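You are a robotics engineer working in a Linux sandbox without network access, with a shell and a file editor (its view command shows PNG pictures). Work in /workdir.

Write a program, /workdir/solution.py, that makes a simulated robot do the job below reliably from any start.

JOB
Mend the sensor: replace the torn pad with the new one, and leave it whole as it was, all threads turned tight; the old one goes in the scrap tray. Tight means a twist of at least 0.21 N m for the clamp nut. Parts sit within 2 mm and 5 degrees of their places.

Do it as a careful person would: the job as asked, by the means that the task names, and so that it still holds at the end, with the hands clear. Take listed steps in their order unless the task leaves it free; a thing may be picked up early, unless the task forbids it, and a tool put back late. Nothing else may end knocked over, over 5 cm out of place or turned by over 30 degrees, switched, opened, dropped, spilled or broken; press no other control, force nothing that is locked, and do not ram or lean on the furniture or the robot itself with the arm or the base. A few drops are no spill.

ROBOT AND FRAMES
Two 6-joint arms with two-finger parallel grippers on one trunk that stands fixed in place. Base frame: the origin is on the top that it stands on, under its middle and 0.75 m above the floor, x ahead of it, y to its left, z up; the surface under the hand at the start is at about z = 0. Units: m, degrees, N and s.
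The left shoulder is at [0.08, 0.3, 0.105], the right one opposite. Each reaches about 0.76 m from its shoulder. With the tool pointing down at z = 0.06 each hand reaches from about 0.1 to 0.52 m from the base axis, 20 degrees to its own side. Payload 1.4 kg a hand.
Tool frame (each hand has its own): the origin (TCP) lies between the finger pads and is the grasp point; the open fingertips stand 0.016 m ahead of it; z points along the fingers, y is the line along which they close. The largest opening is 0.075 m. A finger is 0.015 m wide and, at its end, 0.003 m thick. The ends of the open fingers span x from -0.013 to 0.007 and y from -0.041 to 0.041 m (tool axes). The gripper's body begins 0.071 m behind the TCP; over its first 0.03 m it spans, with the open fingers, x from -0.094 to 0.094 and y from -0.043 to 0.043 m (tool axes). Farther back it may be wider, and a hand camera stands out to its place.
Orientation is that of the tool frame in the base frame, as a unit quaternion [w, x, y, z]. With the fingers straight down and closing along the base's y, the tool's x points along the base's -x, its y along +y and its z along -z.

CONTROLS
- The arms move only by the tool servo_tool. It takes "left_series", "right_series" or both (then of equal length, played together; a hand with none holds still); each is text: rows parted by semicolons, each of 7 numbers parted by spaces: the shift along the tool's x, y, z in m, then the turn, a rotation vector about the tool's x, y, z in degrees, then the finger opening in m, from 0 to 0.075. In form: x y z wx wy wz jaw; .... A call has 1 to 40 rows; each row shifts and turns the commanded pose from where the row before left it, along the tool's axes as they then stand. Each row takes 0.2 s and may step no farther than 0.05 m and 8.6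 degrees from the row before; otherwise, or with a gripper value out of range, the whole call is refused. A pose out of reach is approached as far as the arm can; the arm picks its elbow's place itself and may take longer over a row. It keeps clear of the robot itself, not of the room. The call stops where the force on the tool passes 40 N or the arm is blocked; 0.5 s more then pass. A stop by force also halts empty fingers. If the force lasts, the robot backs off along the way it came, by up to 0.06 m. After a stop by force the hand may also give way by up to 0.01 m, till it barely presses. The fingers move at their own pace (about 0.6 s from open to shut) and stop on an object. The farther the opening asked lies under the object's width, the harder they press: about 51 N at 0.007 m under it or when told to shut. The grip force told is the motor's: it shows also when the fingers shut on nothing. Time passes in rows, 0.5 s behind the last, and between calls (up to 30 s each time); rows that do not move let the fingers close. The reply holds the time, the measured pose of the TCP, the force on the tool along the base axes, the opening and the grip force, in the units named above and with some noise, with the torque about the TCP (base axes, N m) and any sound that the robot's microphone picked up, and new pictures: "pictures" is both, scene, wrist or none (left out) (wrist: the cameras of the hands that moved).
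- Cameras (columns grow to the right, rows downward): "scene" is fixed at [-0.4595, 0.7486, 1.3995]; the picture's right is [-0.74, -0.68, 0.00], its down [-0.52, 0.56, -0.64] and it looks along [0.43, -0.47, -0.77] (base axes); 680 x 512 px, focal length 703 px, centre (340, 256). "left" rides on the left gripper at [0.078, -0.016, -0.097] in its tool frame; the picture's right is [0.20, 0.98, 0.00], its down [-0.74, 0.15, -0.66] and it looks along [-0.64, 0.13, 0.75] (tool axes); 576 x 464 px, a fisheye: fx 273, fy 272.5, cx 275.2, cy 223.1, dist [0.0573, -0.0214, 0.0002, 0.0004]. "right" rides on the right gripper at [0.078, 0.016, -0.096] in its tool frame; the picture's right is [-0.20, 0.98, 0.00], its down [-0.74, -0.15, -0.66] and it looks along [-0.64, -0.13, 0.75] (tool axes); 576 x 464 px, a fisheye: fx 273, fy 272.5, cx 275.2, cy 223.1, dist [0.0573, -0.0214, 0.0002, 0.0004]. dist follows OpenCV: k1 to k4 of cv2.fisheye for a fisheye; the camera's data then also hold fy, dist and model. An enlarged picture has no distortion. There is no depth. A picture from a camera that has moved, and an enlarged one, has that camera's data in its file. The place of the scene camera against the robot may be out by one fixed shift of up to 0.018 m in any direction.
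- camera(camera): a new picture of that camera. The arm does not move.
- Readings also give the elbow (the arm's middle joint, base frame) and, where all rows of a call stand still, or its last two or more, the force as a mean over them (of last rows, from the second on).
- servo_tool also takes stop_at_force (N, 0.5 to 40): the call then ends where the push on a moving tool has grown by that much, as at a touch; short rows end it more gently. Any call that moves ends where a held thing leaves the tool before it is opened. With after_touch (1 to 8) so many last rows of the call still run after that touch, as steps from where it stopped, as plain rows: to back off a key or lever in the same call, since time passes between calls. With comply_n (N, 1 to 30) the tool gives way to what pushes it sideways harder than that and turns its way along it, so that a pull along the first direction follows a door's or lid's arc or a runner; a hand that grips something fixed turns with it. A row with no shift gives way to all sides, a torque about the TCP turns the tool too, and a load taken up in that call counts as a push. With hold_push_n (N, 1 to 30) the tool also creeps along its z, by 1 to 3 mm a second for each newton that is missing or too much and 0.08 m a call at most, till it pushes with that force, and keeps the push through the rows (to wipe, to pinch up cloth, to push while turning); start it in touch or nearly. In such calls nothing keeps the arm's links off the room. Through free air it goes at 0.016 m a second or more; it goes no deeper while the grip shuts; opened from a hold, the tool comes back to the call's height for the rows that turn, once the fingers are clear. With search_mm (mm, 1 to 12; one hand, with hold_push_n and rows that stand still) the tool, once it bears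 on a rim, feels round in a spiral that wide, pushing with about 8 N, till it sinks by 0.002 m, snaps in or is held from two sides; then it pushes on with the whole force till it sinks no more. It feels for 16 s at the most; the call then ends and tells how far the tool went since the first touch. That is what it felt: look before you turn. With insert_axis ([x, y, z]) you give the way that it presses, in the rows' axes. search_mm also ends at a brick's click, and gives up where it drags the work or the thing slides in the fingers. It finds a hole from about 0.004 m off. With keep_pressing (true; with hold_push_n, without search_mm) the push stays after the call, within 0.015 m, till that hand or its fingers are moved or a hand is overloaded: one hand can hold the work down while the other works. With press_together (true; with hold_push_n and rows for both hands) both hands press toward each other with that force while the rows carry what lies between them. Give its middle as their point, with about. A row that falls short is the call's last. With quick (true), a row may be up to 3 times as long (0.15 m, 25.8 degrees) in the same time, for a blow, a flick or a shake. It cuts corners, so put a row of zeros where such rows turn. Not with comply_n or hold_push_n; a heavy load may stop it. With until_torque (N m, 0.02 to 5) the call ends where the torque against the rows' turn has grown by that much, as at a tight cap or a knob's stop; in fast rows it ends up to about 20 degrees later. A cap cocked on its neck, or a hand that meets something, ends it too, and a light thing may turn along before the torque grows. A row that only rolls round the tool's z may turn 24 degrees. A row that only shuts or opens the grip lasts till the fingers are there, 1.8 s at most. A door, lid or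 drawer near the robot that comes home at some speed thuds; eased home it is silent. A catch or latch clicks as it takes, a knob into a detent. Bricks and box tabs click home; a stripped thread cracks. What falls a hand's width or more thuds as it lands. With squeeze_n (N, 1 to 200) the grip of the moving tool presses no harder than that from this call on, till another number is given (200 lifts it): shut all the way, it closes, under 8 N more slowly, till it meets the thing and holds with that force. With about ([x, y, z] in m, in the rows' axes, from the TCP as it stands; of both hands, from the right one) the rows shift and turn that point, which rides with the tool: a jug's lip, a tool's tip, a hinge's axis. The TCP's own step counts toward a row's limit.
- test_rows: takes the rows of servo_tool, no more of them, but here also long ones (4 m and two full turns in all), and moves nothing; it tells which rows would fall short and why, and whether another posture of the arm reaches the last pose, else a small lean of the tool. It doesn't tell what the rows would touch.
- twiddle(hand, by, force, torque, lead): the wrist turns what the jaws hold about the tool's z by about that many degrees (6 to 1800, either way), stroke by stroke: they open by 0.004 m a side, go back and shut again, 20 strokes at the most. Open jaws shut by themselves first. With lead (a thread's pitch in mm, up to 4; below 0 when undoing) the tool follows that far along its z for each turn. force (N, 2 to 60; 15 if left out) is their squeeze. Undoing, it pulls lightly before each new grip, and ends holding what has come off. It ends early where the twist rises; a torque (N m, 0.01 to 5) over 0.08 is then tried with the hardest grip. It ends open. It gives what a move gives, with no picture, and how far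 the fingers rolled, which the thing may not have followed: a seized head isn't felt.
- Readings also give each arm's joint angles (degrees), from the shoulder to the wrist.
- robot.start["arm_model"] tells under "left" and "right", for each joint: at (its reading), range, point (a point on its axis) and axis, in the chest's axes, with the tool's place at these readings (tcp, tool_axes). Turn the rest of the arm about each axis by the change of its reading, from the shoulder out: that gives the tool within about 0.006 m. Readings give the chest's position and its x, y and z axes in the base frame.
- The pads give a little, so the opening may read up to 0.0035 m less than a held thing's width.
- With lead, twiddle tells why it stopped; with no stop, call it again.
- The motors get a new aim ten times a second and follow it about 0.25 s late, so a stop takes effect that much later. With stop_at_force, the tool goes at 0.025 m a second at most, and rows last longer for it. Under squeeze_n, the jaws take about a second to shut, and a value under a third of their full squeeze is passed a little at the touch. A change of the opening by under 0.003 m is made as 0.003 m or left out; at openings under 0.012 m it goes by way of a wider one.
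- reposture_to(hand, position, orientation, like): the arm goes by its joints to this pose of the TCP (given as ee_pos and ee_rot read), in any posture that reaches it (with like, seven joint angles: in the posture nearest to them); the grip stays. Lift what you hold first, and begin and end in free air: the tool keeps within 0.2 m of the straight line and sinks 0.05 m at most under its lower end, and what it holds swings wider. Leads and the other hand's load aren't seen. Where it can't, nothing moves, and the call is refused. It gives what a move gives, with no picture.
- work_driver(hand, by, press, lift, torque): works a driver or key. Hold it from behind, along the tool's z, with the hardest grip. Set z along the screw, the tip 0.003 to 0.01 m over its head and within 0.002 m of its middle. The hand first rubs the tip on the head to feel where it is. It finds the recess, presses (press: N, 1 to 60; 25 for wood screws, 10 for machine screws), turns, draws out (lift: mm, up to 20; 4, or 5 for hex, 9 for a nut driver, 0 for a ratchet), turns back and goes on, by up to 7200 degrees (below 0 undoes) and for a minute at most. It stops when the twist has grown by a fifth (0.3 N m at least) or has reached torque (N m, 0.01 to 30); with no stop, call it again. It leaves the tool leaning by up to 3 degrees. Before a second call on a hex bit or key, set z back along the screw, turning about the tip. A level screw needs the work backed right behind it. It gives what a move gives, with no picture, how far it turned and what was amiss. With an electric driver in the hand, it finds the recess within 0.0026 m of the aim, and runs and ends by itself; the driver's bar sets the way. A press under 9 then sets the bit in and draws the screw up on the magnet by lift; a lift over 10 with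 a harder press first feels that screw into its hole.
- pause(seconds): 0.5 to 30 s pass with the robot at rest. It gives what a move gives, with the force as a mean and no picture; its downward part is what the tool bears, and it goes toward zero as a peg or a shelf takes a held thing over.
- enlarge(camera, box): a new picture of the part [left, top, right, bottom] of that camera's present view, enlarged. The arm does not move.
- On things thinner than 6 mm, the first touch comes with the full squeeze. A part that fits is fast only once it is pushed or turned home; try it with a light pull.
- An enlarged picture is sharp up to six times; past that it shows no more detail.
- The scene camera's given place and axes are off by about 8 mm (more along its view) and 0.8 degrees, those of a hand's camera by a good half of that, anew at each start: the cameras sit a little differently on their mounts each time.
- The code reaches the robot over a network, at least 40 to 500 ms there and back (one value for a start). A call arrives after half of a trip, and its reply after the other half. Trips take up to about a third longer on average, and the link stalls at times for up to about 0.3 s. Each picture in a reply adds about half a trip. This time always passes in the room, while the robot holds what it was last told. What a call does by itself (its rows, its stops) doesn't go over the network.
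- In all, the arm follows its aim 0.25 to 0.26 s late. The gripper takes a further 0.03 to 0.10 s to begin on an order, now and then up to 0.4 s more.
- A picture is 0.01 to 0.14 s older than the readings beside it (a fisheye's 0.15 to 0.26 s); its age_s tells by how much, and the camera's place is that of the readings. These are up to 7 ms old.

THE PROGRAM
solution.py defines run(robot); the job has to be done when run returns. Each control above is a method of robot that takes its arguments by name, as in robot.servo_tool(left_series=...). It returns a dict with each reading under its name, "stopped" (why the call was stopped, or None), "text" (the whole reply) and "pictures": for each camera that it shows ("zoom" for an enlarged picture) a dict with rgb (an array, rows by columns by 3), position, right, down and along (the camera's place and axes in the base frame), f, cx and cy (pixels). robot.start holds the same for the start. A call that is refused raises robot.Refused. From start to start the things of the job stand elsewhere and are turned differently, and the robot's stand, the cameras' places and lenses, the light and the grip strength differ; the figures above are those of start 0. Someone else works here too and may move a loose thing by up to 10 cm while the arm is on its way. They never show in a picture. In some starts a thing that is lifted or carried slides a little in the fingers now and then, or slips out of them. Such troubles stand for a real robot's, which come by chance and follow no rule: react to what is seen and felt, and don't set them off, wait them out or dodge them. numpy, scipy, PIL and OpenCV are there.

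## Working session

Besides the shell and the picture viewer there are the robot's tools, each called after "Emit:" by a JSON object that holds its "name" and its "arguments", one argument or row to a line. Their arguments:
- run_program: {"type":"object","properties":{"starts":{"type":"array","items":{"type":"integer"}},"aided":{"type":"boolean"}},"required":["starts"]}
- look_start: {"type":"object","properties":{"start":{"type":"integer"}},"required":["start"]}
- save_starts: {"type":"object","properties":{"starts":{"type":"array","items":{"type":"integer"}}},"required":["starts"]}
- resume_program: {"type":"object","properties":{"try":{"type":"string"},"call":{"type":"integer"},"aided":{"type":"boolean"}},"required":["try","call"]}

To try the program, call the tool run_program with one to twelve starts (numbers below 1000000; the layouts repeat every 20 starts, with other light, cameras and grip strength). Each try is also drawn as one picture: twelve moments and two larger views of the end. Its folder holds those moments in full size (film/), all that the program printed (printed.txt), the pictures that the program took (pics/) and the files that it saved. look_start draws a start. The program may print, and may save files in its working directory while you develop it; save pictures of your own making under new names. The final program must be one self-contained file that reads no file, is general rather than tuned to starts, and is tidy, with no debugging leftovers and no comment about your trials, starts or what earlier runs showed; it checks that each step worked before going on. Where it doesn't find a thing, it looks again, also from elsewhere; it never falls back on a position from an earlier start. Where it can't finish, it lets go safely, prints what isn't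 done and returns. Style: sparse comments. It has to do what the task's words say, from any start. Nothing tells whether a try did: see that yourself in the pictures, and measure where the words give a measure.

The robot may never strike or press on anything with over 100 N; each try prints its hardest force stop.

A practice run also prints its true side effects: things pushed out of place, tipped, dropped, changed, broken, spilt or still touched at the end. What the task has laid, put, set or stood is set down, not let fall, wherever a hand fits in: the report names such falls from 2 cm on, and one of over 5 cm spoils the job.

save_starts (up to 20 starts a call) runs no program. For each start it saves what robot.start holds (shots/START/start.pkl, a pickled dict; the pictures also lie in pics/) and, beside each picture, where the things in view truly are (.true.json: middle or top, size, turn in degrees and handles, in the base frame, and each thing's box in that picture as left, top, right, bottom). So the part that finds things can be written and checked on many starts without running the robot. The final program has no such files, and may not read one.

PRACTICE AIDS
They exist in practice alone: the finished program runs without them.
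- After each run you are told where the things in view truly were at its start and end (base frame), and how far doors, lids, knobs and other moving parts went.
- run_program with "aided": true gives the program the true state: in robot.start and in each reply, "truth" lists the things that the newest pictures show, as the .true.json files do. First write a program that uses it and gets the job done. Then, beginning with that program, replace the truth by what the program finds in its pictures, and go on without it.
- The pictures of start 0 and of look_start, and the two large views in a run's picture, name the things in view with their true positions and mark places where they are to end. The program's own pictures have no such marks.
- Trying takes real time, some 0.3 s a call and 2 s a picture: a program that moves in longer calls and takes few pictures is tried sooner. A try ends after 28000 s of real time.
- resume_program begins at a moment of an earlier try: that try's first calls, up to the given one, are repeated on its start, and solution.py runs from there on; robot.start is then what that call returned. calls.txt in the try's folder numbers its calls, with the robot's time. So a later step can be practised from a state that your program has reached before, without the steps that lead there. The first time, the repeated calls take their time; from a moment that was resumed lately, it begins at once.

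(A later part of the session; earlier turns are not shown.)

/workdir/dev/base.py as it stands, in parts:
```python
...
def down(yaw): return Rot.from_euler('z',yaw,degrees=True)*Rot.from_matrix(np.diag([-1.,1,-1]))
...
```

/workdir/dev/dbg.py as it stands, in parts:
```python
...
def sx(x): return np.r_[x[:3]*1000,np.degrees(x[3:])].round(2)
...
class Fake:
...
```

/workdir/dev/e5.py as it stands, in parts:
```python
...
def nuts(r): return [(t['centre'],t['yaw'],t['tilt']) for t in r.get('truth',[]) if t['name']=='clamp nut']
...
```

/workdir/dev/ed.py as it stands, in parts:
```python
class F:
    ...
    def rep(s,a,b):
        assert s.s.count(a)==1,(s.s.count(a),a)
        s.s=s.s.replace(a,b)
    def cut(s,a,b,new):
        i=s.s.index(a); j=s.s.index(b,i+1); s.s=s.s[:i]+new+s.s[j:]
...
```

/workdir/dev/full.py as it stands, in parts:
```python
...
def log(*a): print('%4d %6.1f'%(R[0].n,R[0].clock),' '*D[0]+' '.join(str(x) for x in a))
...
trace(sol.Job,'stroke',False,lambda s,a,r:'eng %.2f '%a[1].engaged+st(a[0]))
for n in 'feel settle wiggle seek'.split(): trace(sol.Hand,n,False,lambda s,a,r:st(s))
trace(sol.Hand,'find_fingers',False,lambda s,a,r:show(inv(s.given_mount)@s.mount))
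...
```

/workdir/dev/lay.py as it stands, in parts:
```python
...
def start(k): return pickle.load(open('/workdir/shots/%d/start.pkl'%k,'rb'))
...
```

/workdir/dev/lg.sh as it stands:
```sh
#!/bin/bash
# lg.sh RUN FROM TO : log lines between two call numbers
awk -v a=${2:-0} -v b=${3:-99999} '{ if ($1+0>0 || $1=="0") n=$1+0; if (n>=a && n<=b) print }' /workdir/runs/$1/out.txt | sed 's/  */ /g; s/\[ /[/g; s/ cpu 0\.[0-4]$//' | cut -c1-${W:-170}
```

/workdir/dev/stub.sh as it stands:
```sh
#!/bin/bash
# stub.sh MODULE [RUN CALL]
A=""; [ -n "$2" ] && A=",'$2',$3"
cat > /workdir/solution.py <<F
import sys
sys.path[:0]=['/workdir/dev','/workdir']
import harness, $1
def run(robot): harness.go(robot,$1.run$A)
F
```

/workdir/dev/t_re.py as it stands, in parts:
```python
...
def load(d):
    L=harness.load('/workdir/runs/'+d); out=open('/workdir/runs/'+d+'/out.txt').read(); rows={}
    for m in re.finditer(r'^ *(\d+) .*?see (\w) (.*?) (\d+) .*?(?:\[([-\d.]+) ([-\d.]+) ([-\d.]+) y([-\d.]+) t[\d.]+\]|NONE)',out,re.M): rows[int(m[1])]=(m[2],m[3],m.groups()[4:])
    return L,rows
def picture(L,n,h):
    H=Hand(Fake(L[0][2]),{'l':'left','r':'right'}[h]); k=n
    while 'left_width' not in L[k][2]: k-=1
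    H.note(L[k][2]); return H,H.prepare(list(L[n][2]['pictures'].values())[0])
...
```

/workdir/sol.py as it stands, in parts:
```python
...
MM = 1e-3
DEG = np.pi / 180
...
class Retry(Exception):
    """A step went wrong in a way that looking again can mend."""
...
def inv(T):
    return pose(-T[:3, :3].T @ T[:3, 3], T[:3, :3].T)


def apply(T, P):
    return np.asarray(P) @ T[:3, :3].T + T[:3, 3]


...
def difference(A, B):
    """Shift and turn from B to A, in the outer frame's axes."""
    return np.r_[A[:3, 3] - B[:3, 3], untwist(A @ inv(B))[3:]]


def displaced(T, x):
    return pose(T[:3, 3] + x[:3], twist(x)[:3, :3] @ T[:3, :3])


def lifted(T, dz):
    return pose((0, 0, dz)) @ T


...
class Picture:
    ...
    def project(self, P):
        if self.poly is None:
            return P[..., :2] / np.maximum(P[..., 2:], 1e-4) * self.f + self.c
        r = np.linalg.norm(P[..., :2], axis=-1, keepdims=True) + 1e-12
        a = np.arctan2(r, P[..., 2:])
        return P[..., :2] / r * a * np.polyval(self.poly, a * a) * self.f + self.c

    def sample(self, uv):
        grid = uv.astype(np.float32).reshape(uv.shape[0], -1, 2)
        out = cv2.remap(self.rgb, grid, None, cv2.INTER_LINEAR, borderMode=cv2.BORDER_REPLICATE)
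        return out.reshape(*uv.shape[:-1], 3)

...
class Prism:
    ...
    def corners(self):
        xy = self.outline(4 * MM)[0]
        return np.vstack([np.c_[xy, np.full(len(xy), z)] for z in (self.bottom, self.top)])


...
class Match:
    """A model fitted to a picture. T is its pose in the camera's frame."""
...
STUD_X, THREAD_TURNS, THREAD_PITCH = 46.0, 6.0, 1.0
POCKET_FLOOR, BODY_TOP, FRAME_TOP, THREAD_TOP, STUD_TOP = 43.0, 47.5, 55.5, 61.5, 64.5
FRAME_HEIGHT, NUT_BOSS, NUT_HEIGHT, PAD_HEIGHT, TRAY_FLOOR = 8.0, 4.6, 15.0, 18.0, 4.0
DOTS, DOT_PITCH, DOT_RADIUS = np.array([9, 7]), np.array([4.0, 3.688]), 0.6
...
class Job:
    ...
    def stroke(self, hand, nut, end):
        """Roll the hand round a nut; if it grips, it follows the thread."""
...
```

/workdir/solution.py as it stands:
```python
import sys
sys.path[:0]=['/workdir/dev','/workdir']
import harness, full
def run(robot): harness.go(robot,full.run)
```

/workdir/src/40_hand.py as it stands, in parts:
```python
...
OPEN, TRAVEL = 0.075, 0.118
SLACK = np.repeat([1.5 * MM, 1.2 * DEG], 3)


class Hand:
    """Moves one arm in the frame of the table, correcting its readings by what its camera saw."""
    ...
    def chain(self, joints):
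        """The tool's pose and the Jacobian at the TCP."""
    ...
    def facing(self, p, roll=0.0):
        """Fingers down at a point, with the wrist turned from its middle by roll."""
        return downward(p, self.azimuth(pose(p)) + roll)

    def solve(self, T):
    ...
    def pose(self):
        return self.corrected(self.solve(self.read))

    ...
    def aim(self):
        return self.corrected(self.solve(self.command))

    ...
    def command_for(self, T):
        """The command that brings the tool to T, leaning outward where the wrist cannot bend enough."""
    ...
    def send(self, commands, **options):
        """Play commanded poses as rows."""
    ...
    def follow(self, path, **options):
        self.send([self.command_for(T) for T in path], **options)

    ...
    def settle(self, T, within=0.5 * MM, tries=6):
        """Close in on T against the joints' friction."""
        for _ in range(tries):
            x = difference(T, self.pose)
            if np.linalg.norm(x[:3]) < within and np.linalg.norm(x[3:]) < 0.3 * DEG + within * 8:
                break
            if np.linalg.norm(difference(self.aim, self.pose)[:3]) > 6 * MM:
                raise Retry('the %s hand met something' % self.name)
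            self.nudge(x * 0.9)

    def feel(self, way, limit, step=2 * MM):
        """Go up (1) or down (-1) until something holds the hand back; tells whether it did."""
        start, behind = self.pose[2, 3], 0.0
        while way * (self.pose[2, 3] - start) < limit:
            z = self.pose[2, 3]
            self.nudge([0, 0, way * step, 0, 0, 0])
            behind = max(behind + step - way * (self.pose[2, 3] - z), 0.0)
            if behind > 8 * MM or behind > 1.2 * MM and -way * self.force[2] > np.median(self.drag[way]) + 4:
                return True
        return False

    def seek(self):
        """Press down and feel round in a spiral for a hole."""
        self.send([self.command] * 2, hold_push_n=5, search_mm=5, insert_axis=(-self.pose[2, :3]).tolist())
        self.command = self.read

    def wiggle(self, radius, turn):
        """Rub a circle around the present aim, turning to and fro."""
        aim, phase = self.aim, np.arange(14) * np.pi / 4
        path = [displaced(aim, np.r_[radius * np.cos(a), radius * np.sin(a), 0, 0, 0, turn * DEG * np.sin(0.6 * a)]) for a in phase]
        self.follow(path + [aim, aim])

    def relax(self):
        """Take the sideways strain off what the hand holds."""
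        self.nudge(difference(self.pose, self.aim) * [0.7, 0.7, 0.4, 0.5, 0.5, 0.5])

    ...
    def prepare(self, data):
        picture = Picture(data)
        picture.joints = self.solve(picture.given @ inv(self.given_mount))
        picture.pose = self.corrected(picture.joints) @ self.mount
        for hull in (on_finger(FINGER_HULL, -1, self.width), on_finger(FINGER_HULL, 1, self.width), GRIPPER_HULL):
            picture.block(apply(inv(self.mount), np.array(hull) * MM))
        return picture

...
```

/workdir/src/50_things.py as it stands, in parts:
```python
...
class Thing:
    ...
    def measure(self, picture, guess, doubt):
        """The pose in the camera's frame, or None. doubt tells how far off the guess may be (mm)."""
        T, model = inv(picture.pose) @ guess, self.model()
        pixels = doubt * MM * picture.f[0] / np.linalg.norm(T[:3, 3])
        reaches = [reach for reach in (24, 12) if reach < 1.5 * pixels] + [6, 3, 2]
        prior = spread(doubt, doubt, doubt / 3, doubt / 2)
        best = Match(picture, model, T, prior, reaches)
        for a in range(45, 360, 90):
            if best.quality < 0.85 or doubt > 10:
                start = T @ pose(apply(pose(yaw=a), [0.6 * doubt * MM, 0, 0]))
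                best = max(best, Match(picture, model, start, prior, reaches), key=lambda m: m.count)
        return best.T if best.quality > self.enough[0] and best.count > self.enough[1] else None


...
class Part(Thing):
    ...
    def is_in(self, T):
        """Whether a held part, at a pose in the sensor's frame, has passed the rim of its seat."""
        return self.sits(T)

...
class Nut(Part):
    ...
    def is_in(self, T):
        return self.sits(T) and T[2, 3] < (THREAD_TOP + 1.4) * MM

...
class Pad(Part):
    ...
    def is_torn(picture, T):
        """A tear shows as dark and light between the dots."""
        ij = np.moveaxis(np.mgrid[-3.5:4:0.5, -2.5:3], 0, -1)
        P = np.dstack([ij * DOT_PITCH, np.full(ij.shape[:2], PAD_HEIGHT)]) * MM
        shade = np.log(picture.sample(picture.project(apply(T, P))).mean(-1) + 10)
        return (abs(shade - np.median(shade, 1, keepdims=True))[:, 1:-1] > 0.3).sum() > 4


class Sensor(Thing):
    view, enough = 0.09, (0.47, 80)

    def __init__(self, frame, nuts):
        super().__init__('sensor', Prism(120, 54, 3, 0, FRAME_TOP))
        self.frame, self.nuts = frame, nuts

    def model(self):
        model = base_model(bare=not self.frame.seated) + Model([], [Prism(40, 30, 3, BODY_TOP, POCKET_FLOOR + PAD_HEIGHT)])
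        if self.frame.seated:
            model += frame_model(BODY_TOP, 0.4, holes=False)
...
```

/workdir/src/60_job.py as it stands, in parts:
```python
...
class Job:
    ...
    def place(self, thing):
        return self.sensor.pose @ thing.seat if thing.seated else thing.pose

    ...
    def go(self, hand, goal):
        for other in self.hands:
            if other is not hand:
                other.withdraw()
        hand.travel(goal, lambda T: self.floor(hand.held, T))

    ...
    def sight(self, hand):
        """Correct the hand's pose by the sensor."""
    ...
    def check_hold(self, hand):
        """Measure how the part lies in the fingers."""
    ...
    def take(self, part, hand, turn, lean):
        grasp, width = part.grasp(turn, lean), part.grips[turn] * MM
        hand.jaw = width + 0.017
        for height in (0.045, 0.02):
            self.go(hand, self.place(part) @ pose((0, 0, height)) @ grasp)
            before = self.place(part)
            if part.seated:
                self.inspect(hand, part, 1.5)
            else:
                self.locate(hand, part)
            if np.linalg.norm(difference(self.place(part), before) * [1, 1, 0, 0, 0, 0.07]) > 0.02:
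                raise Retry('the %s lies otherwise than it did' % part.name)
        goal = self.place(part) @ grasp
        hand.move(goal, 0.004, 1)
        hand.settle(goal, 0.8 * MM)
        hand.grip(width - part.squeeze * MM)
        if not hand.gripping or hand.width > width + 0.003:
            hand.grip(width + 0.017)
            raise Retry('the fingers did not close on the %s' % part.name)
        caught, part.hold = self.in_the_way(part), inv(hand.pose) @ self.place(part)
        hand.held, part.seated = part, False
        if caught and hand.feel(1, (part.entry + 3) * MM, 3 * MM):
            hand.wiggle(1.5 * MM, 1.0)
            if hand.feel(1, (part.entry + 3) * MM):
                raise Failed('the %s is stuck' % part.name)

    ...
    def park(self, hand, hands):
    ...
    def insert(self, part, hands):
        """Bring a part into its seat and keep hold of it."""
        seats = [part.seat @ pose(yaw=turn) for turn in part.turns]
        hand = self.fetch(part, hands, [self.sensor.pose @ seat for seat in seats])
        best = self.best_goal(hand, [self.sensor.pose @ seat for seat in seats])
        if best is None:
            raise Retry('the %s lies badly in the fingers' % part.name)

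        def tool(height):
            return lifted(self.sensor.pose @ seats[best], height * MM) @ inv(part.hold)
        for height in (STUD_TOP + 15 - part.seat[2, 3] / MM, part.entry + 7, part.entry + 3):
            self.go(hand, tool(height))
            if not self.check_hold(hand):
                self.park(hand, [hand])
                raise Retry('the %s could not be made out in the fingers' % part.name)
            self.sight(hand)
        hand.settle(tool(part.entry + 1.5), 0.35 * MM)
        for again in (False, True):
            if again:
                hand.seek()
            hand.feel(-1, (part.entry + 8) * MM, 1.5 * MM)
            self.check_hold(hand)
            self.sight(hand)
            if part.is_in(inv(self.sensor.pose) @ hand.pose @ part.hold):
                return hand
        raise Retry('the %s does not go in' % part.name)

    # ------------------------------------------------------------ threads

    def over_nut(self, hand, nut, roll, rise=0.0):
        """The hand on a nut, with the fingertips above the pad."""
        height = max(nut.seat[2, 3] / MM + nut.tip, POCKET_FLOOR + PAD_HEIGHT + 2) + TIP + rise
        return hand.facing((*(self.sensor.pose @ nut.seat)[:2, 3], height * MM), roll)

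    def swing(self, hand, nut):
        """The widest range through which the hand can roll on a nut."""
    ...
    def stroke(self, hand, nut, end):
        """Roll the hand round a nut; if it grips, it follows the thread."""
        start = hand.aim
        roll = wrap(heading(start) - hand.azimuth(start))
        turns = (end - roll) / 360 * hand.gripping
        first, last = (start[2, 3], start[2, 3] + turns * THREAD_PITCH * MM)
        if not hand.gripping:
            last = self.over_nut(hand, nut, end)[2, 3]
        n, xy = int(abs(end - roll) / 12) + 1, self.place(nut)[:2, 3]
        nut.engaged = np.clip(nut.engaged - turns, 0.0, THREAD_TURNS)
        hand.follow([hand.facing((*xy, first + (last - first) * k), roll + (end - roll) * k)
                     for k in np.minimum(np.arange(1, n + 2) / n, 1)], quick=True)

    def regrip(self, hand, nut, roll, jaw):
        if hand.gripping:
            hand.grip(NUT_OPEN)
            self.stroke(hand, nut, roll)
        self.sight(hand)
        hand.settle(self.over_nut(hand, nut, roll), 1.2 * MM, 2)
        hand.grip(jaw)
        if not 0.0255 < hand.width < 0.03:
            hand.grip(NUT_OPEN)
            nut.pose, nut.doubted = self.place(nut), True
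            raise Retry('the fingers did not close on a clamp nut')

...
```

View /workdir/dev/z.png

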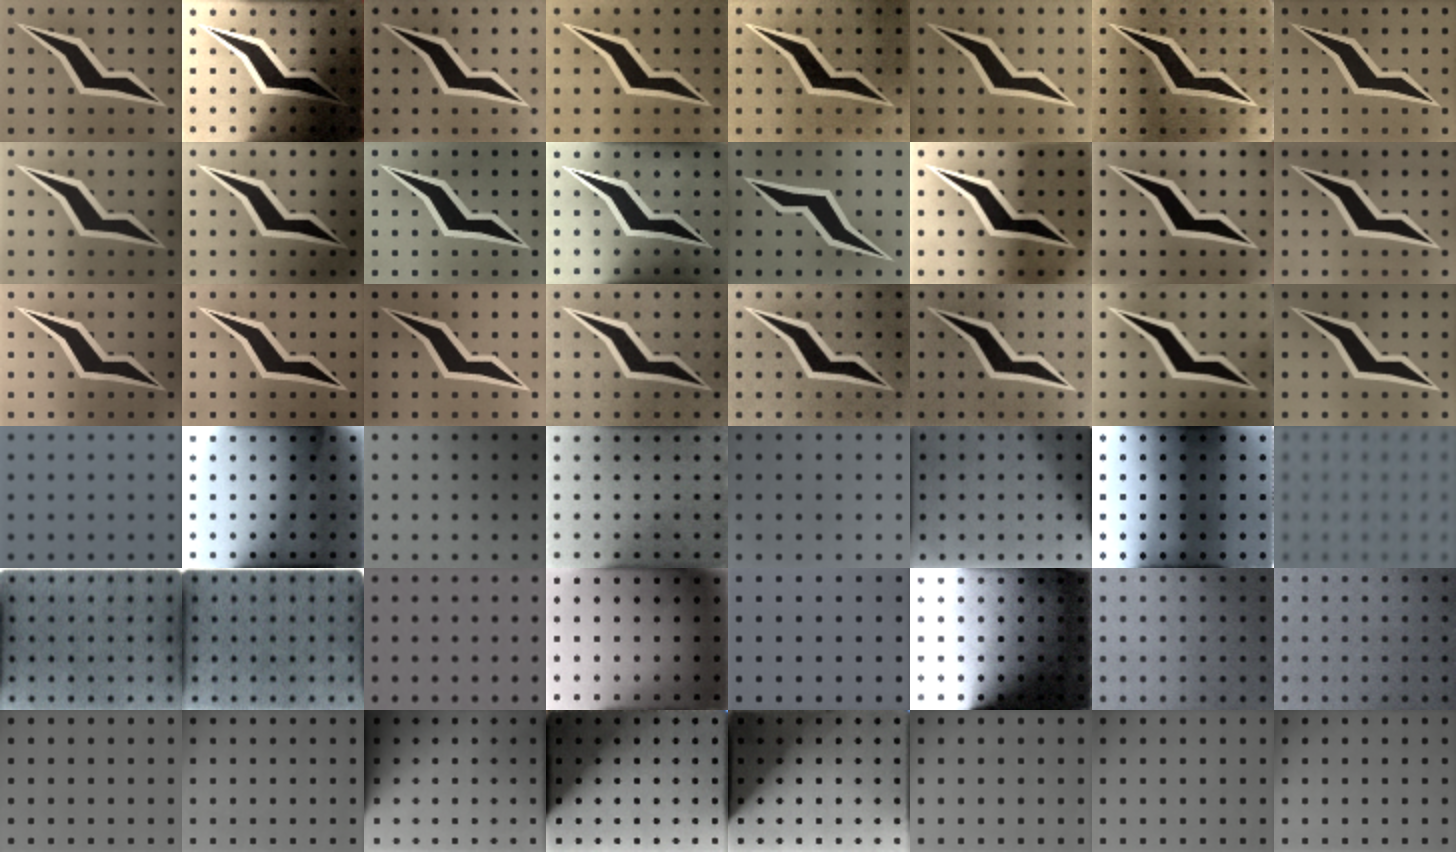

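```bash
cd /workdir; cat > dev/t_tear2.py <<'E'
import pickle,numpy as np
res=pickle.load(open('dev/tear.pkl','rb'))
for nm in('torn pad','pad'):
    v=[]
    for d,n,k,im in res:
        if k!=nm: continue
        s=np.log(im.mean(-1)+10)[30:61:10,10:61:2]
        r=(np.minimum(s[:,:-8],s[:,8:])-s[:,4:-4]).max(1)
        v.append(np.median(r))
    print(nm,np.percentile(v,[0,5,50,95,100]).round(2))
E
python dev/t_tear2.py; W=230 dev/lg.sh 017_start12 590 625
```

```text
torn pad [0.92 0.95 1.07 1.21 1.29]
pad [-0.04 -0.03  0.01  0.06  0.08]
 590 1002.9 see r clamp nut- 4 q 0.97 n 69 innov [-0.1 1.1 -0.1 -0. 0. -0. ] [182.4 -77.3 72.9 y58.9 t0.3]
 591 1002.9 see r sensor 6 q 0.88 n 424 innov [-0.2 0.1 0.4 -0.1 -0.1 -0. ] [162.1 -37.8 0.4 y119.6 t0.1]
 593 1005.4 see r clamp nut- 4 q 0.98 n 70 innov [-0. 1. 0.2 0. 0.1 -0. ] [183.5 -76.2 70.0 y58.8 t0.4]
 594 1005.4 see r sensor 6 q 0.87 n 424 innov [-0.2 -0.7 -0.1 0. -0. -0.1] [162.8 -37.6 -0.1 y119.5 t0.0]
 600 1014.0 settle [185.1 -77.4 85.3 y-120.3 t0.6] 0.00035 -> at [185.2 -77.8 85.4 y59.8 t0.5] lag [-0.4 -2.2 -0.1 -0.6 -0.1 0.2] w 26.7 F [3.2 3.7 -0.2] M [0.07 -0.02 -0.03]
 602 1016.4 feel -1 0.011 0.0015 -> True at [184.1 -78.3 84.1 y59.9 t0.4] lag [0.7 -1.7 -1.8 -0.4 -0.2 0.1] w 26.7 F [2.1 3.2 6.9] M [0.01 0.02 0. ]
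 603 1016.4 see r clamp nut- 4 q 0.98 n 71 innov [0.1 0.8 0. 0. -0. 0. ] [183.2 -78.2 64.7 y59.8 t0.2]
 604 1016.4 see r sensor 6 q 0.86 n 401 innov [0.5 0.5 -0.5 0. 0. 0.1] [161.4 -37.6 -0.5 y119.8 t0.0]
 605 1034.5 seek -> at [185.5 -76.3 80.9 y60.2 t1.3] lag [0. 0. 0. 0. 0. 0.] w 26.7 F [2.9 3. 7.5] M [-0.06 0.08 -0.01]
 606 1035.7 feel -1 0.011 0.0015 -> True at [185.1 -76.2 80.6 y60.3 t1.3] lag [0.4 -0.1 -1.2 0. -0. -0.1] w 26.7 F [3.4 2.8 13. ] M [-0.07 0.1 0. ]
 607 1035.7 see r clamp nut- 4 q 1.00 n 70 innov [-0.4 1.1 0.6 0.4 -0.2 0. ] [183.6 -76.8 62.0 y60.2 t1.4]
 608 1035.7 see r sensor 6 q 0.85 n 391 innov [1.1 1. -0.2 -0. -0.4 -0. ] [160.6 -36.9 -0.2 y119.6 t0.4] cpu 0.6
 609 1040.5 stroke right clamp nut- 110 -> eng 0.00 at [185.9 -75.4 79.3 y167.6 t0.8] lag [-1. -2.3 0.9 -0.8 -0. 3.1] w 27.3 F [0.9 2. 3.4] M [0.08 0.1 -0.37]
 610 1045.4 stroke right clamp nut- -110 -> eng 0.61 at [186.1 -77.1 77.8 y-48.2 t0.5] lag [-1.3 -0.6 1.7 -0.1 0.4 -1.1] w 27.0 F [3. -1.5 9.4] M [-0.05 -0.11 0.11]
 612 1047.8 feel 1 0.007 -> True at [186.3 -76.9 78.5 y-49.0 t0.9] lag [-1.4 -0.8 5. 0.2 0.8 -0.3] w 27.0 F [1.6 -3.8 -6. ] M [0.01 0.15 0.08]
 613 1049.0 comes_off right clamp nut- -> False 
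 613 1049.0 do_up clamp nut- right
 615 1055.2 stroke right clamp nut- 110 -> eng 0.61 at [191.5 -38.1 83.2 y171.8 t9.2] lag [-6.6 -39.6 -2.3 -9.1 1. -1. ] w 45.3 F [-0.7 10.7 2.7] M [0.01 -0.11 -0.12]
 616 1055.2 see r sensor 6 q 0.91 n 401 innov [-3.6 -0.8 2. 0.3 1.7 -0.5] [165.2 -42.0 2.0 y119.2 t1.7]
Looking again: the right hand met something
 616 1055.2 fasten clamp nut-
 616 1055.2 hand_for clamp nut- -> right 
 620 1067.3 see r sensor 6 q 0.93 n 273 innov [2.6 -0.6 -0. 0.4 -1.2 -0.3] [160.4 -34.4 0.0 y119.3 t1.3]
 624 1075.5 see r sensor 6 q 0.84 n 428 innov [-0.5 1.1 -0.9 -0.4 -0.4 0.5] [161.6 -38.2 -0.9 y120.1 t0.6] cpu 0.6
```

```bash
cd /workdir; python - <<'E'
import sys; sys.path[:0]=['dev']
from t_re import *
L,rows=load('017_start12')
H=Hand(Fake(L[0][2]),'right'); print(np.degrees(H.limits))
for n in (609,610,612,613,614,615,617,618,619):
    c,kw,r=L[n]
    print(n,c,{k:(v if not isinstance(v,str) else len(v.split(';'))) for k,v in kw.items()},r['right_ee_pos'],r['right_joint angles'],r['stopped'])
    if n in(609,615): print(r['text']); 
print(L[615][1]['right_series'].replace(';','\n'))
E
grep -n "^ *6[2-9][0-9] " runs/017_start12/out.txt | grep stroke | cut -c1-200 | head -12
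```

```text
[[-148.  173.]
 [ -88.  118.]
 [   2.  175.]
 [ -88.   88.]
 [   2.  178.]
 [-118.  118.]]
609 servo_tool {'right_series': 11, 'quick': True} [0.1828, -0.0698, 0.0791] [70.7, -6.2, 0.0, 120.9, 62.5, 88.7, -99.1] None
clock: 1040.5
left_ee_pos: [0.2055, 0.4421, 0.1551]
left_ee_rot: [0.007, -0.351, 0.936, -0.01]
left_contact_force: [-0.1, -1.0, 0.1]
left_torque: [-0.03, 0.06, 0.0]
left_width: 0.0465
left_grip_force: 0.0
left_joint angles: [-44.6, -5.3, 0.0, 102.7, 82.3, 88.7, -3.5]
left_elbow: [0.0571, 0.297, 0.3679]
right_ee_pos: [0.1828, -0.0698, 0.0791]
right_ee_rot: [-0.027, 0.996, -0.089, -0.005]
right_contact_force: [0.9, 2.0, 3.4]
right_torque: [0.08, 0.1, -0.37]
right_width: 0.0273
right_grip_force: 26.4
right_joint angles: [70.7, -6.2, 0.0, 120.9, 62.5, 88.7, -99.1]
right_elbow: [0.0569, -0.3079, 0.3669]
right joints allow a turn about the tool's z of: [230.0, -10.0]
chest position: [0.0, -0.0001, 0.105]
chest axes: [[1.0, 0.0, 0.0], [0.0, 1.0, 0.0], [0.0, 0.0, 1.0]]
610 servo_tool {'right_series': 20, 'quick': True} [0.1836, -0.0723, 0.0788] [51.1, -6.0, 0.0, 121.2, 62.5, 89.0, 97.2] None
612 servo_tool {'right_series': 2} [0.1837, -0.0721, 0.0795] [51.5, -6.1, 0.0, 120.9, 62.9, 89.5, 98.4] None
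613 servo_tool {'right_series': 2} [0.1837, -0.0723, 0.0787] [51.5, -6.0, 0.0, 121.0, 62.8, 89.5, 98.4] None
614 servo_tool {'right_series': 1} [0.1811, -0.0684, 0.0794] [51.6, -6.0, 0.0, 121.2, 62.3, 88.1, 98.6] None
615 servo_tool {'right_series': 20, 'quick': True} [0.1875, -0.0324, 0.084] [70.9, -6.4, 0.0, 120.9, 54.4, 86.6, -102.7] None
clock: 1055.2
left_ee_pos: [0.2055, 0.4421, 0.1551]
left_ee_rot: [0.007, -0.351, 0.936, -0.01]
left_contact_force: [0.7, 0.3, 0.5]
left_torque: [0.02, 0.01, 0.0]
left_width: 0.0465
left_grip_force: 0.1
left_joint angles: [-44.6, -5.3, 0.0, 102.7, 82.3, 88.7, -3.5]
left_elbow: [0.0571, 0.297, 0.3679]
right_ee_pos: [0.1875, -0.0324, 0.084]
right_ee_rot: [-0.1, 0.994, -0.052, -0.002]
right_contact_force: [-0.7, 10.7, 2.7]
right_torque: [0.01, -0.11, -0.12]
right_width: 0.0453
right_grip_force: 0.0
right_joint angles: [70.9, -6.4, 0.0, 120.9, 54.4, 86.6, -102.7]
right_elbow: [0.0571, -0.309, 0.3672]
right joints allow a turn about the tool's z of: [230.0, -10.0]
chest position: [0.0, -0.0001, 0.105]
chest axes: [[1.0, 0.0, 0.0], [0.0, 1.0, 0.0], [0.0, 0.0, 1.0]]
617 servo_tool {'right_series': 6} [0.1809, -0.0659, 0.1154] [70.4, -7.4, 0.0, 113.5, 70.7, 87.4, -103.0] None
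618 servo_tool {'right_series': 32} [0.1845, -0.0749, 0.1212] [51.0, -7.2, 0.0, 112.3, 73.0, 89.5, 98.1] None
619 servo_tool {'right_series': 4} [0.1842, -0.0767, 0.1089] [50.8, -7.2, 0.0, 115.1, 70.4, 89.5, 98.2] None
-0.000135 0.000014 0.000019 -0.001836 -0.002489 -11.579022 0.046000
-0.000117 0.000000 0.000038 0.003199 0.006918 -11.578768 0.046000
-0.000097 -0.000005 0.000051 0.004032 0.016537 -11.578545 0.046000
-0.000078 -0.000003 0.000060 0.001273 0.024988 -11.578353 0.046000
-0.000061 0.000006 0.000065 -0.004181 0.031342 -11.578192 0.046000
-0.000050 0.000019 0.000066 -0.011328 0.035087 -11.578061 0.046000
-0.000043 0.000035 0.000064 -0.019182 0.036056 -11.577959 0.046000
-0.000041 0.000052 0.000058 -0.026846 0.034351 -11.577886 0.046000
-0.000045 0.000069 0.000050 -0.033540 0.030283 -11.577840 0.046000
-0.000054 0.000084 0.000039 -0.038626 0.024328 -11.577822 0.046000
-0.000066 0.000095 0.000026 -0.041614 0.017089 -11.577832 0.046000
-0.000082 0.000101 0.000009 -0.042179 0.009274 -11.577871 0.046000
-0.000100 0.000102 -0.000011 -0.040181 0.001675 -11.577941 0.046000
-0.000118 0.000097 -0.000033 -0.035689 -0.004865 -11.578042 0.046000
-0.000133 0.000084 -0.000059 -0.029020 -0.009480 -11.578178 0.046000
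-0.000144 0.000066 -0.000087 -0.020779 -0.011354 -11.578349 0.046000
-0.000147 0.000043 -0.000118 -0.011903 -0.009810 -11.578556 0.046000
-0.000141 0.000018 -0.000150 -0.003661 -0.004465 -11.578800 0.046000
-0.000124 -0.000005 -0.000184 0.002396 0.004564 -11.579076 0.046000
0.000000 0.000000 0.000000 0.000000 0.000000 0.000000 0.046000
395: 634 1096.8   stroke right clamp nut- -110 ->  eng 1.22 at [186.0 -78.2 79.0 y-48.0 t0.7] lag [-1.2  0.4  1.2 -0.7 -0.  -1.3] w 26.7 F [ 1.8  2.7 -0.3] M [ 0.03 -0.14  0.06]
396: 636 1102.9   stroke right clamp nut- 110 ->  eng 1.22 at [187.1 -76.7 80.7 y169.4 t1.3] lag [-2.2 -1.  -0.4 -1.2 -0.4  1.2] w 45.6 F [0.9 2.7 0.2] M [ 0.03  0.01 -0.04]
400: 641 1112.3   stroke right clamp nut- -110 ->  eng 1.84 at [186.5 -79.0 79.0 y-47.9 t0.7] lag [-1.6  1.2  0.6 -0.7  0.  -1.4] w 27.0 F [ 2.4  2.5 -0.9] M [-0.01 -0.07  0.11]
401: 643 1118.3   stroke right clamp nut- 110 ->  eng 1.84 at [186.1 -76.0 79.7 y169.6 t1.1] lag [-1.2 -1.7 -0.1 -1.1 -0.4  1.1] w 45.9 F [1.2 2.1 1. ] M [ 0.01 -0.02 -0.03]
405: 647 1126.3   stroke right clamp nut- -110 ->  eng 2.45 at [186.6 -78.7 78.5 y-48.0 t0.8] lag [-1.7  1.   0.5 -0.8  0.2 -1.3] w 27.3 F [ 1.2  1.9 -1. ] M [ 0.02 -0.12  0.07]
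406: 649 1132.3   stroke right clamp nut- 110 ->  eng 2.45 at [185.2 -78.0 79.6 y169.6 t1.2] lag [-0.4  0.2 -0.5 -1.2 -0.3  1. ] w 46.2 F [1.8 3.6 0.9] M [-0.01 -0.01 -0.07]
410: 654 1141.8   stroke right clamp nut- -110 ->  eng 3.06 at [186.5 -78.7 78.8 y-47.8 t0.7] lag [-1.6  0.9  0.2 -0.7 -0.2 -1.6] w 27.0 F [2.9 2.6 0.5] M [ 0.04 -0.12  0.07]
411: 656 1147.9   stroke right clamp nut- 110 ->  eng 3.06 at [185.1 -77.0 79.6 y169.8 t1.1] lag [-0.2 -0.7 -0.6 -1.1 -0.4  0.9] w 45.9 F [0.5 3.  1.2] M [-0.02  0.   -0.07]
415: 661 1157.0   stroke right clamp nut- -110 ->  eng 3.68 at [186.0 -78.4 77.5 y-47.9 t1.0] lag [-1.2  0.7 -0.4 -0.9 -0.3 -1.4] w 26.7 F [0.1 0.4 0.2] M [ 0.08 -0.12  0.11]
416: 663 1163.1   stroke right clamp nut- 110 ->  eng 3.68 at [185.9 -76.9 79.5 y169.7 t1.4] lag [-1.  -0.8 -0.5 -1.3 -0.6  1. ] w 45.6 F [0.6 3.1 0.4] M [ 0.04 -0.03 -0.04]
420: 668 1172.3   stroke right clamp nut- -110 ->  eng 4.29 at [185.4 -77.7 77.9 y-48.0 t0.9] lag [-0.5 -0.1 -0.  -0.8 -0.4 -1.3] w 27.0 F [ 1.4  2.5 -0.4] M [ 0.06 -0.1   0.06]
421: 670 1178.4   stroke right clamp nut- 110 ->  eng 4.29 at [186.6 -76.6 80.0 y169.8 t1.4] lag [-1.7 -1.1 -1.  -1.3 -0.6  0.9] w 46.2 F [0.6 2.9 1.1] M [ 0.02  0.   -0.01]
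```

```bash
cd /workdir; W=200 dev/lg.sh 017_start21 628 645; echo; W=200 dev/lg.sh 017_start28 196 210; echo;  W=200 dev/lg.sh 017_start28 647 660; echo; W=200 dev/lg.sh 017_start21 478 500
```

```text
 628 1202.0 settle [286.9 2.8 79.0 y-122.7 t0.0] 0.0012 2 -> at [286.8 -0.1 79.2 y58.1 t0.4] lag [-0.1 1.2 2.3 -1. -0.3 -0.1] w 45.9 F [3.9 -4.3 0.4] M [0.06 -0.01 0.02]
 629 1203.3 grip 25.0 at [287.1 1.2 78.8 y58.0 t0.5] lag [-0.5 -0. 2.6 -1. -0.5 0. ] w 27.3 F [-3.5 4. 0. ] M [-0.05 0.01 0.05]
 630 1208.3 stroke left clamp nut- -110 -> eng 3.07 at [290.9 4.4 79.8 y-161.7 t1.3] lag [-4. -1.6 1.1 -1. 0.8 -1. ] w 26.9 F [2.8 -2.8 1.5] M [-0.18 -0.05 0.08]
 632 1214.6 stroke left clamp nut- 110 -> eng 3.07 at [286.7 2.4 76.9 y56.4 t0.9] lag [0.2 0.4 2.1 -0.8 -0.3 1. ] w 45.9 F [4. -2.5 0.6] M [0.03 0.03 -0.06]
 633 1214.6 see l sensor 6 q 0.83 n 373 innov [0.2 -0.4 0.1 -0.3 -0.1 -0. ] [275.6 47.7 0.1 y104.9 t0.3] cpu 0.6
 635 1218.6 settle [286.9 2.8 79.0 y-122.7 t0.0] 0.0012 2 -> at [286.5 2.9 78.4 y57.5 t0.1] lag [0.6 -0.2 3.7 -1. -0.5 0.6] w 45.9 F [2.7 -2.7 -0.1] M [0.08 0.01 -0.06]
 636 1219.9 grip 25.0 at [287.1 2.5 78.8 y57.5 t0.3] lag [0. 0.2 3.3 -0.8 -0.2 0.6] w 27.2 F [5.6 -3.6 0.4] M [0.14 0.2 -0.05]
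 637 1224.9 stroke left clamp nut- -110 -> eng 3.68 at [289.5 3.8 79.5 y-161.5 t1.1] lag [-2.6 -1. 1.9 -0.9 0.7 -1.1] w 27.2 F [-0.7 0.8 -0.4] M [-0.13 -0.19 0.02]
 639 1231.0 stroke left clamp nut- 110 -> eng 3.68 at [286.2 7.0 76.9 y55.6 t1.7] lag [0.7 -4.2 2.1 -1.7 -0.2 1.7] w 46.1 F [3.8 -1.7 3.4] M [0. 0.08 -0.11]
 640 1231.0 see l sensor 6 q 0.82 n 338 innov [-0.1 -0.1 -0.4 0.5 0.1 0.1] [274.8 46.9 -0.3 y105.0 t0.5] cpu 0.6
Looking again: the left hand met something
 641 1234.0 fasten clamp nut-
 641 1234.0 hand_for clamp nut- -> left 
 645 1245.7 see l sensor 6 q 1.00 n 448 innov [1.1 -3.8 2. -1.3 0. -0.2] [279.7 49.5 2.1 y104.7 t1.3]

 197 380.9 stroke right clamp nut+ -110 -> eng 1.09 at [287.1 -22.3 78.3 y-58.0 t0.4] lag [0.3 4. 2.1 0.4 -0.2 -0.9] w 46.1 F [4. 3. 0.3] M [-0.05 0.03 0.06]
 198 380.9 see r sensor 6 q 0.83 n 268 innov [0.2 -0.6 0.2 0. 0. -0. ] [302.8 -61.5 0.2 y108.9 t0.0] cpu 0.5
 200 383.9 settle [287.4 -18.3 80.4 y121.1 t0.0] 0.0012 2 -> at [287.2 -17.6 80.5 y-59.2 t0.1] lag [-0.5 3.5 1.8 0.3 0.1 -0.2] w 46.1 F [1.4 -0.1 -0.2] M [-0.05 -0.01 0.01]
 201 384.9 grip 25.0 at [285.9 -18.4 80.5 y-59.3 t0.3] lag [0.8 4.2 1.8 0.5 -0.3 -0.2] w 27.0 F [-3. -4.5 0.3] M [0.03 0.07 0.1 ]
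 202 389.6 stroke right clamp nut+ 110 -> eng 0.48 at [288.1 -21.5 82.7 y159.2 t0.5] lag [-0.7 3.2 0.2 0.5 -0. 1.9] w 27.0 F [2.3 3.7 1.5] M [0.19 -0.04 -0.1 ]
 204 395.3 stroke right clamp nut+ -110 -> eng 0.48 at [286.5 -22.0 78.3 y-58.2 t0.6] lag [0.9 3.6 2.7 0.6 -0.2 -0.7] w 46.1 F [2.7 2.2 0.8] M [-0.03 0.01 0.08]
 205 395.3 see r sensor 6 q 0.81 n 261 innov [-0. 0.5 -0.1 0.1 0. -0.1] [301.8 -62.0 -0.1 y108.9 t0.1]
Looking again: the right hand met something
 206 397.1 remove clamp nut+
 206 397.1 hand_for clamp nut+ -> right 
 206 397.1 find_room right (right) clamp nut+
 209 403.7 undo clamp nut+ right

 647 1002.5 see r clamp nut+ 4 q 0.97 n 69 innov [-1. 0. -0.3 0.4 -0. 0. ] [286.8 -18.4 61.2 y-41.2 t0.1]
 648 1002.5 see r sensor 6 q 0.80 n 256 innov [0. 0.2 -0.4 0.1 0. 0.1] [302.0 -61.9 -0.4 y109.0 t0.1] cpu 0.6
 649 1008.0 stroke right clamp nut+ 110 -> eng 0.00 at [287.7 -19.4 80.0 y159.7 t0.4] lag [-0.3 1. 1. 0.1 0.4 1.4] w 27.0 F [2.2 3. 2.8] M [0.06 0.03 -0.14]
 650 1012.7 stroke right clamp nut+ -110 -> eng 0.61 at [287.7 -18.5 78.6 y-57.2 t0.3] lag [-0.3 0.1 1.7 0.2 0.1 -1.7] w 26.6 F [1. 1. 0.2] M [0.1 -0.17 0.09]
 652 1014.7 feel 1 0.007 -> True at [288.1 -19.4 79.0 y-57.8 t0.3] lag [-0.7 1.1 5.3 0.3 0.1 -1.1] w 26.6 F [-2.6 -2.2 -9.2] M [0.12 0.01 0.09]
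 653 1015.7 comes_off right clamp nut+ -> False 
 653 1015.7 do_up clamp nut+ right
 655 1021.9 stroke right clamp nut+ 110 -> eng 0.61 at [284.8 -22.0 77.8 y160.1 t1.1] lag [2.6 3.7 3.1 0.9 -0.6 1. ] w 45.7 F [3.2 4.6 0.7] M [-0.06 -0.01 -0.03]
 656 1021.9 see r sensor 6 q 0.86 n 395 innov [1.1 -2.8 2.6 -0.4 0. 1.3] [305.0 -59.8 2.6 y110.2 t0.4]
Looking again: the right hand met something
 657 1023.9 fasten clamp nut+
 657 1023.9 hand_for clamp nut+ -> right 

 480 930.1 feel -1 0.025 0.0015 -> True at [273.2 45.8 73.1 y-75.3 t8.4] lag [-0. -0.3 -2.1 0.1 -0.1 0.1] w 53.6 F [5.3 -4.9 16.9] M [-0.13 0.16 0.02]
 481 930.1 see l clamp frame 4 q 0.69 n 126 innov [-0.2 0.1 -3.9 0. 1.4 -0.2] [273.4 47.2 52.0 y104.0 t2.2]
 482 930.1 see l sensor 6 q 0.93 n 127 innov [0.2 1.2 -1. 0. 0. 0.1] [273.8 47.0 -1.0 y105.0 t0.0]
Looking again: the clamp frame does not go in
 482 930.1 fit clamp frame
 482 930.1 insert clamp frame (left,right)
 484 934.1 see l clamp frame 4 q 0.71 n 130 innov [0. 0. 0.3 -0.1 2.4 0.2] [273.6 46.7 71.9 y105.1 t4.0]
 485 934.1 see l sensor 6 q 0.93 n 128 innov [-0.1 -1. 1.8 -0.1 0.2 -0. ] [276.2 47.3 1.8 y104.9 t0.2]
 487 937.3 see l clamp frame 4 q 0.81 n 149 innov [0.3 -0.3 1.3 -0.4 2.4 0.5] [273.1 44.6 73.6 y105.8 t5.6]
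 488 937.3 see l sensor 6 q 0.92 n 128 innov [-0.4 0.3 -0.5 0.1 -0.1 -0.2] [274.7 46.9 -0.5 y104.7 t0.2]
 490 940.6 see l clamp frame 4 q 0.95 n 187 innov [0.4 -0.2 1.4 1. 1.9 -0.1] [271.5 44.6 70.5 y105.2 t6.6]
 491 940.6 see l sensor 6 q 0.93 n 127 innov [-0. 0.2 0. -0.1 -0. -0.1] [275.0 47.2 0.0 y104.8 t0.1]
Looking again: the left hand met something
 493 945.2 fit clamp frame
 493 945.2 insert clamp frame (left,right)
 493 945.2 park left (left,right)
 493 945.2 find_room left (left,right) clamp frame
```

```bash
cd /workdir; cat > /tmp/p1.py <<'E'
import sys; sys.path.insert(0,'/workdir/dev')
from ed import F
with F('40_hand.py') as f:
    f.rep("picture.joints = self.solve(picture.given @ inv(self.given_mount))","picture.joints = self.solve(self.read)")
    f.rep("SLACK = np.repeat([1.5 * MM, 1.2 * DEG], 3)\n","SLACK = np.repeat([1.5 * MM, 1.2 * DEG], 3)\nSTICTION = np.radians([0.7, 0.7, 0.7, 1.5, 1.5, 2.5])\n")
    f.rep("[:3]) > 6 * MM:\n                raise Retry('the %s hand met","[:3]) > 10 * MM:\n                raise Retry('the %s hand met")
    f.cut("    def feel(self","    def feel(self" if 0 else "        start, behind =",'''    def close_in(self, T):
        """Come to T as if from above, so that friction holds each joint back as it will on the way down."""
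        goal = displaced(self.aim, difference(T, self.pose))
        joints, above = (self.solve(self.command_for(lifted(goal, dz))) for dz in (0, 3 * MM))
        away = above + np.where(above > joints - 0.03 * DEG, STICTION, -STICTION)
        away = np.clip(away, self.limits[:, 0] + DEG, self.limits[:, 1] - DEG)
        self.send([self.chain(joints + (away - joints) * k)[0] for k in (0.5, 1, 1, 0.6, 0.3, 0.1, 0, 0)])

    def feel(self, way, limit, step=2 * MM):
        """Go up (1) or down (-1) until something holds the hand back; tells whether it did."""
''')
    f.cut("    def seek(self)","    def wiggle(","")
    f.cut("    def wiggle(","    def relax(",'''    def wiggle(self, centre, radius):
        """Rub a circle round a pose, turning to and fro, at the present height."""
        centre = lifted(centre, self.aim[2, 3] - centre[2, 3])
        path = [displaced(centre, radius * np.array([np.cos(a), np.sin(a), 0, 0, 0, 14 * np.sin(0.6 * a)]))
                for a in np.arange(14) * np.pi / 4]
        self.follow(path + [centre, centre])

''')
with F('50_things.py') as f:
    f.cut('        """A tear shows as','\n\nclass Sensor','''        """A tear shows between the dots as a streak that is darker than both its sides."""
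        ij = np.moveaxis(np.mgrid[-1.5:2, -2.5:2.6:0.2], 0, -1)
        P = np.dstack([ij * DOT_PITCH, np.full(ij.shape[:2], PAD_HEIGHT)]) * MM
        shade = np.log(picture.sample(picture.project(apply(T, P))).mean(-1) + 10)
        return np.median((np.minimum(shade[:, :-8], shade[:, 8:]) - shade[:, 4:-4]).max(1)) > 0.3
''')
    f.rep("""        return best.T if best.quality""","""        while 0 < best.quality < 0.92:
            again = Match(picture, model, best.T, prior, reaches[-3:])
            if again.count < best.count + 3:
                break
            best = again
        return best.T if best.quality""")
with F('60_job.py') as f:
    f.rep("hand.wiggle(1.5 * MM, 1.0)","hand.wiggle(hand.aim, 1.5 * MM)")
    f.cut("        for height in (STUD_TOP + 15","    # ------------------------------------------------------------ threads",'''
        def observe():
            if not self.check_hold(hand):
                self.park(hand, [hand])
                raise Retry('the %s could not be made out in the fingers' % part.name)
            self.sight(hand)
            return inv(self.sensor.pose) @ hand.pose @ part.hold

        for height in (STUD_TOP + 15 - part.seat[2, 3] / MM, part.entry + 7):
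            self.go(hand, tool(height))
            observe()
        for count in range(6):
            hand.close_in(tool(part.entry + 3.5))
            seen = observe()
            miss = apply(seen, part.shape.corners()) - apply(lifted(seats[best], (part.entry + 3.5) * MM), part.shape.corners())
            if abs(miss * [1, 1, 0.35]).max() < (0.45 + 0.08 * count) * MM:
                break
        lag = difference(hand.aim, hand.pose)
        for radius in (0, 1.5, 2.2, 3.0):
            if radius:
                hand.wiggle(displaced(tool(0), lag), radius * MM)
            hand.feel(-1, (part.entry + 8) * MM, 1.5 * MM)
            if part.is_in(observe()):
                return hand
        raise Retry('the %s does not go in' % part.name)

''')
    f.cut("        first, last = (start[2, 3],","    def regrip(",'''        n, xy = int(abs(end - roll) / 12) + 1, self.place(nut)[:2, 3]
        done = np.minimum(np.arange(1, n + 2) / n, 1)
        if hand.gripping:
            rise = turns * THREAD_PITCH * MM * done
        else:
            rise = (self.over_nut(hand, nut, end, 3.5)[2, 3] - start[2, 3]) * np.minimum(6 * done, 1)
        nut.engaged = np.clip(nut.engaged - turns, 0.0, THREAD_TURNS)
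        hand.follow([hand.facing((*xy, start[2, 3] + dz), roll + (end - roll) * k) for k, dz in zip(done, rise)], quick=True)

''')
E
python /tmp/p1.py && sed -i "s/'feel settle wiggle seek'/'feel settle wiggle close_in'/" dev/full.py && dev/build.sh && python -c "import sol" && sed -n '/def insert/,/threads/p' src/60_job.py
```

```text
    def insert(self, part, hands):
        """Bring a part into its seat and keep hold of it."""
        seats = [part.seat @ pose(yaw=turn) for turn in part.turns]
        hand = self.fetch(part, hands, [self.sensor.pose @ seat for seat in seats])
        best = self.best_goal(hand, [self.sensor.pose @ seat for seat in seats])
        if best is None:
            raise Retry('the %s lies badly in the fingers' % part.name)

        def tool(height):
            return lifted(self.sensor.pose @ seats[best], height * MM) @ inv(part.hold)

        def observe():
            if not self.check_hold(hand):
                self.park(hand, [hand])
                raise Retry('the %s could not be made out in the fingers' % part.name)
            self.sight(hand)
            return inv(self.sensor.pose) @ hand.pose @ part.hold

        for height in (STUD_TOP + 15 - part.seat[2, 3] / MM, part.entry + 7):
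            self.go(hand, tool(height))
            observe()
        for count in range(6):
            hand.close_in(tool(part.entry + 3.5))
            seen = observe()
            miss = apply(seen, part.shape.corners()) - apply(lifted(seats[best], (part.entry + 3.5) * MM), part.shape.corners())
            if abs(miss * [1, 1, 0.35]).max() < (0.45 + 0.08 * count) * MM:
                break
        lag = difference(hand.aim, hand.pose)
        for radius in (0, 1.5, 2.2, 3.0):
            if radius:
                hand.wiggle(displaced(tool(0), lag), radius * MM)
            hand.feel(-1, (part.entry + 8) * MM, 1.5 * MM)
            if part.is_in(observe()):
                return hand
        raise Retry('the %s does not go in' % part.name)

    # ------------------------------------------------------------ threads
```

```bash
cd /workdir
cat > dev/t_close.py <<'E'
"""offline smoke test of close_in / wiggle / stroke with a fake servo"""
from t_re import *
L=harness.load('/workdir/runs/017_start12')
class R(Fake):
    def servo_tool(s,**kw):
        print(len(list(kw.values())[0].split(';')),'rows'); r=dict(L[0][2]); r['stopped']=None; return r
J=Job(R(L[0][2])); H=J.hands[1]
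for p in ((.18,-.07,.085),(.3,0.0,.085),(.38,-.05,.085),(.25,-.2,.085)):
    T=H.facing(p,30); H.command=H.read=H.command_for(T)
    H.send=lambda cs,**k:[print(sx(difference(c,T))) for c in cs[:2]]
    H.close_in(T)
H.wiggle(T,2e-3)
J.sensor.pose=pose((.25,-.154,0),yaw=90); H.jaw=H.width; J.stroke(H,J.nuts[0],-110)
E
python dev/t_close.py; dev/stub.sh full
```

```text
[-0.88 -1.38  5.01 -0.33 -0.67 -0.9 ]
[-1.78 -2.82 10.02 -0.65 -1.36 -1.8 ]
[-2.06 -1.13  1.38 -1.04 -0.19 -0.9 ]
[-4.1  -2.25  2.81 -2.08 -0.4  -1.78]
[-2.44 -0.59  1.24 -1.06  0.06 -0.9 ]
[-4.85 -1.18  2.53 -2.12  0.09 -1.78]
[-1.35 -0.87  4.73 -0.65 -0.37 -0.9 ]
[-2.73 -1.78  9.46 -1.29 -0.76 -1.8 ]
[ 2. -0. -0.  0. -0. -0.]
[ 1.41  1.41 -0.    0.   -0.    0.73]
[  0.    -0.    -1.25   0.    -0.   -11.67]
[ -0.    -0.    -2.5    0.    -0.   -23.33]
```

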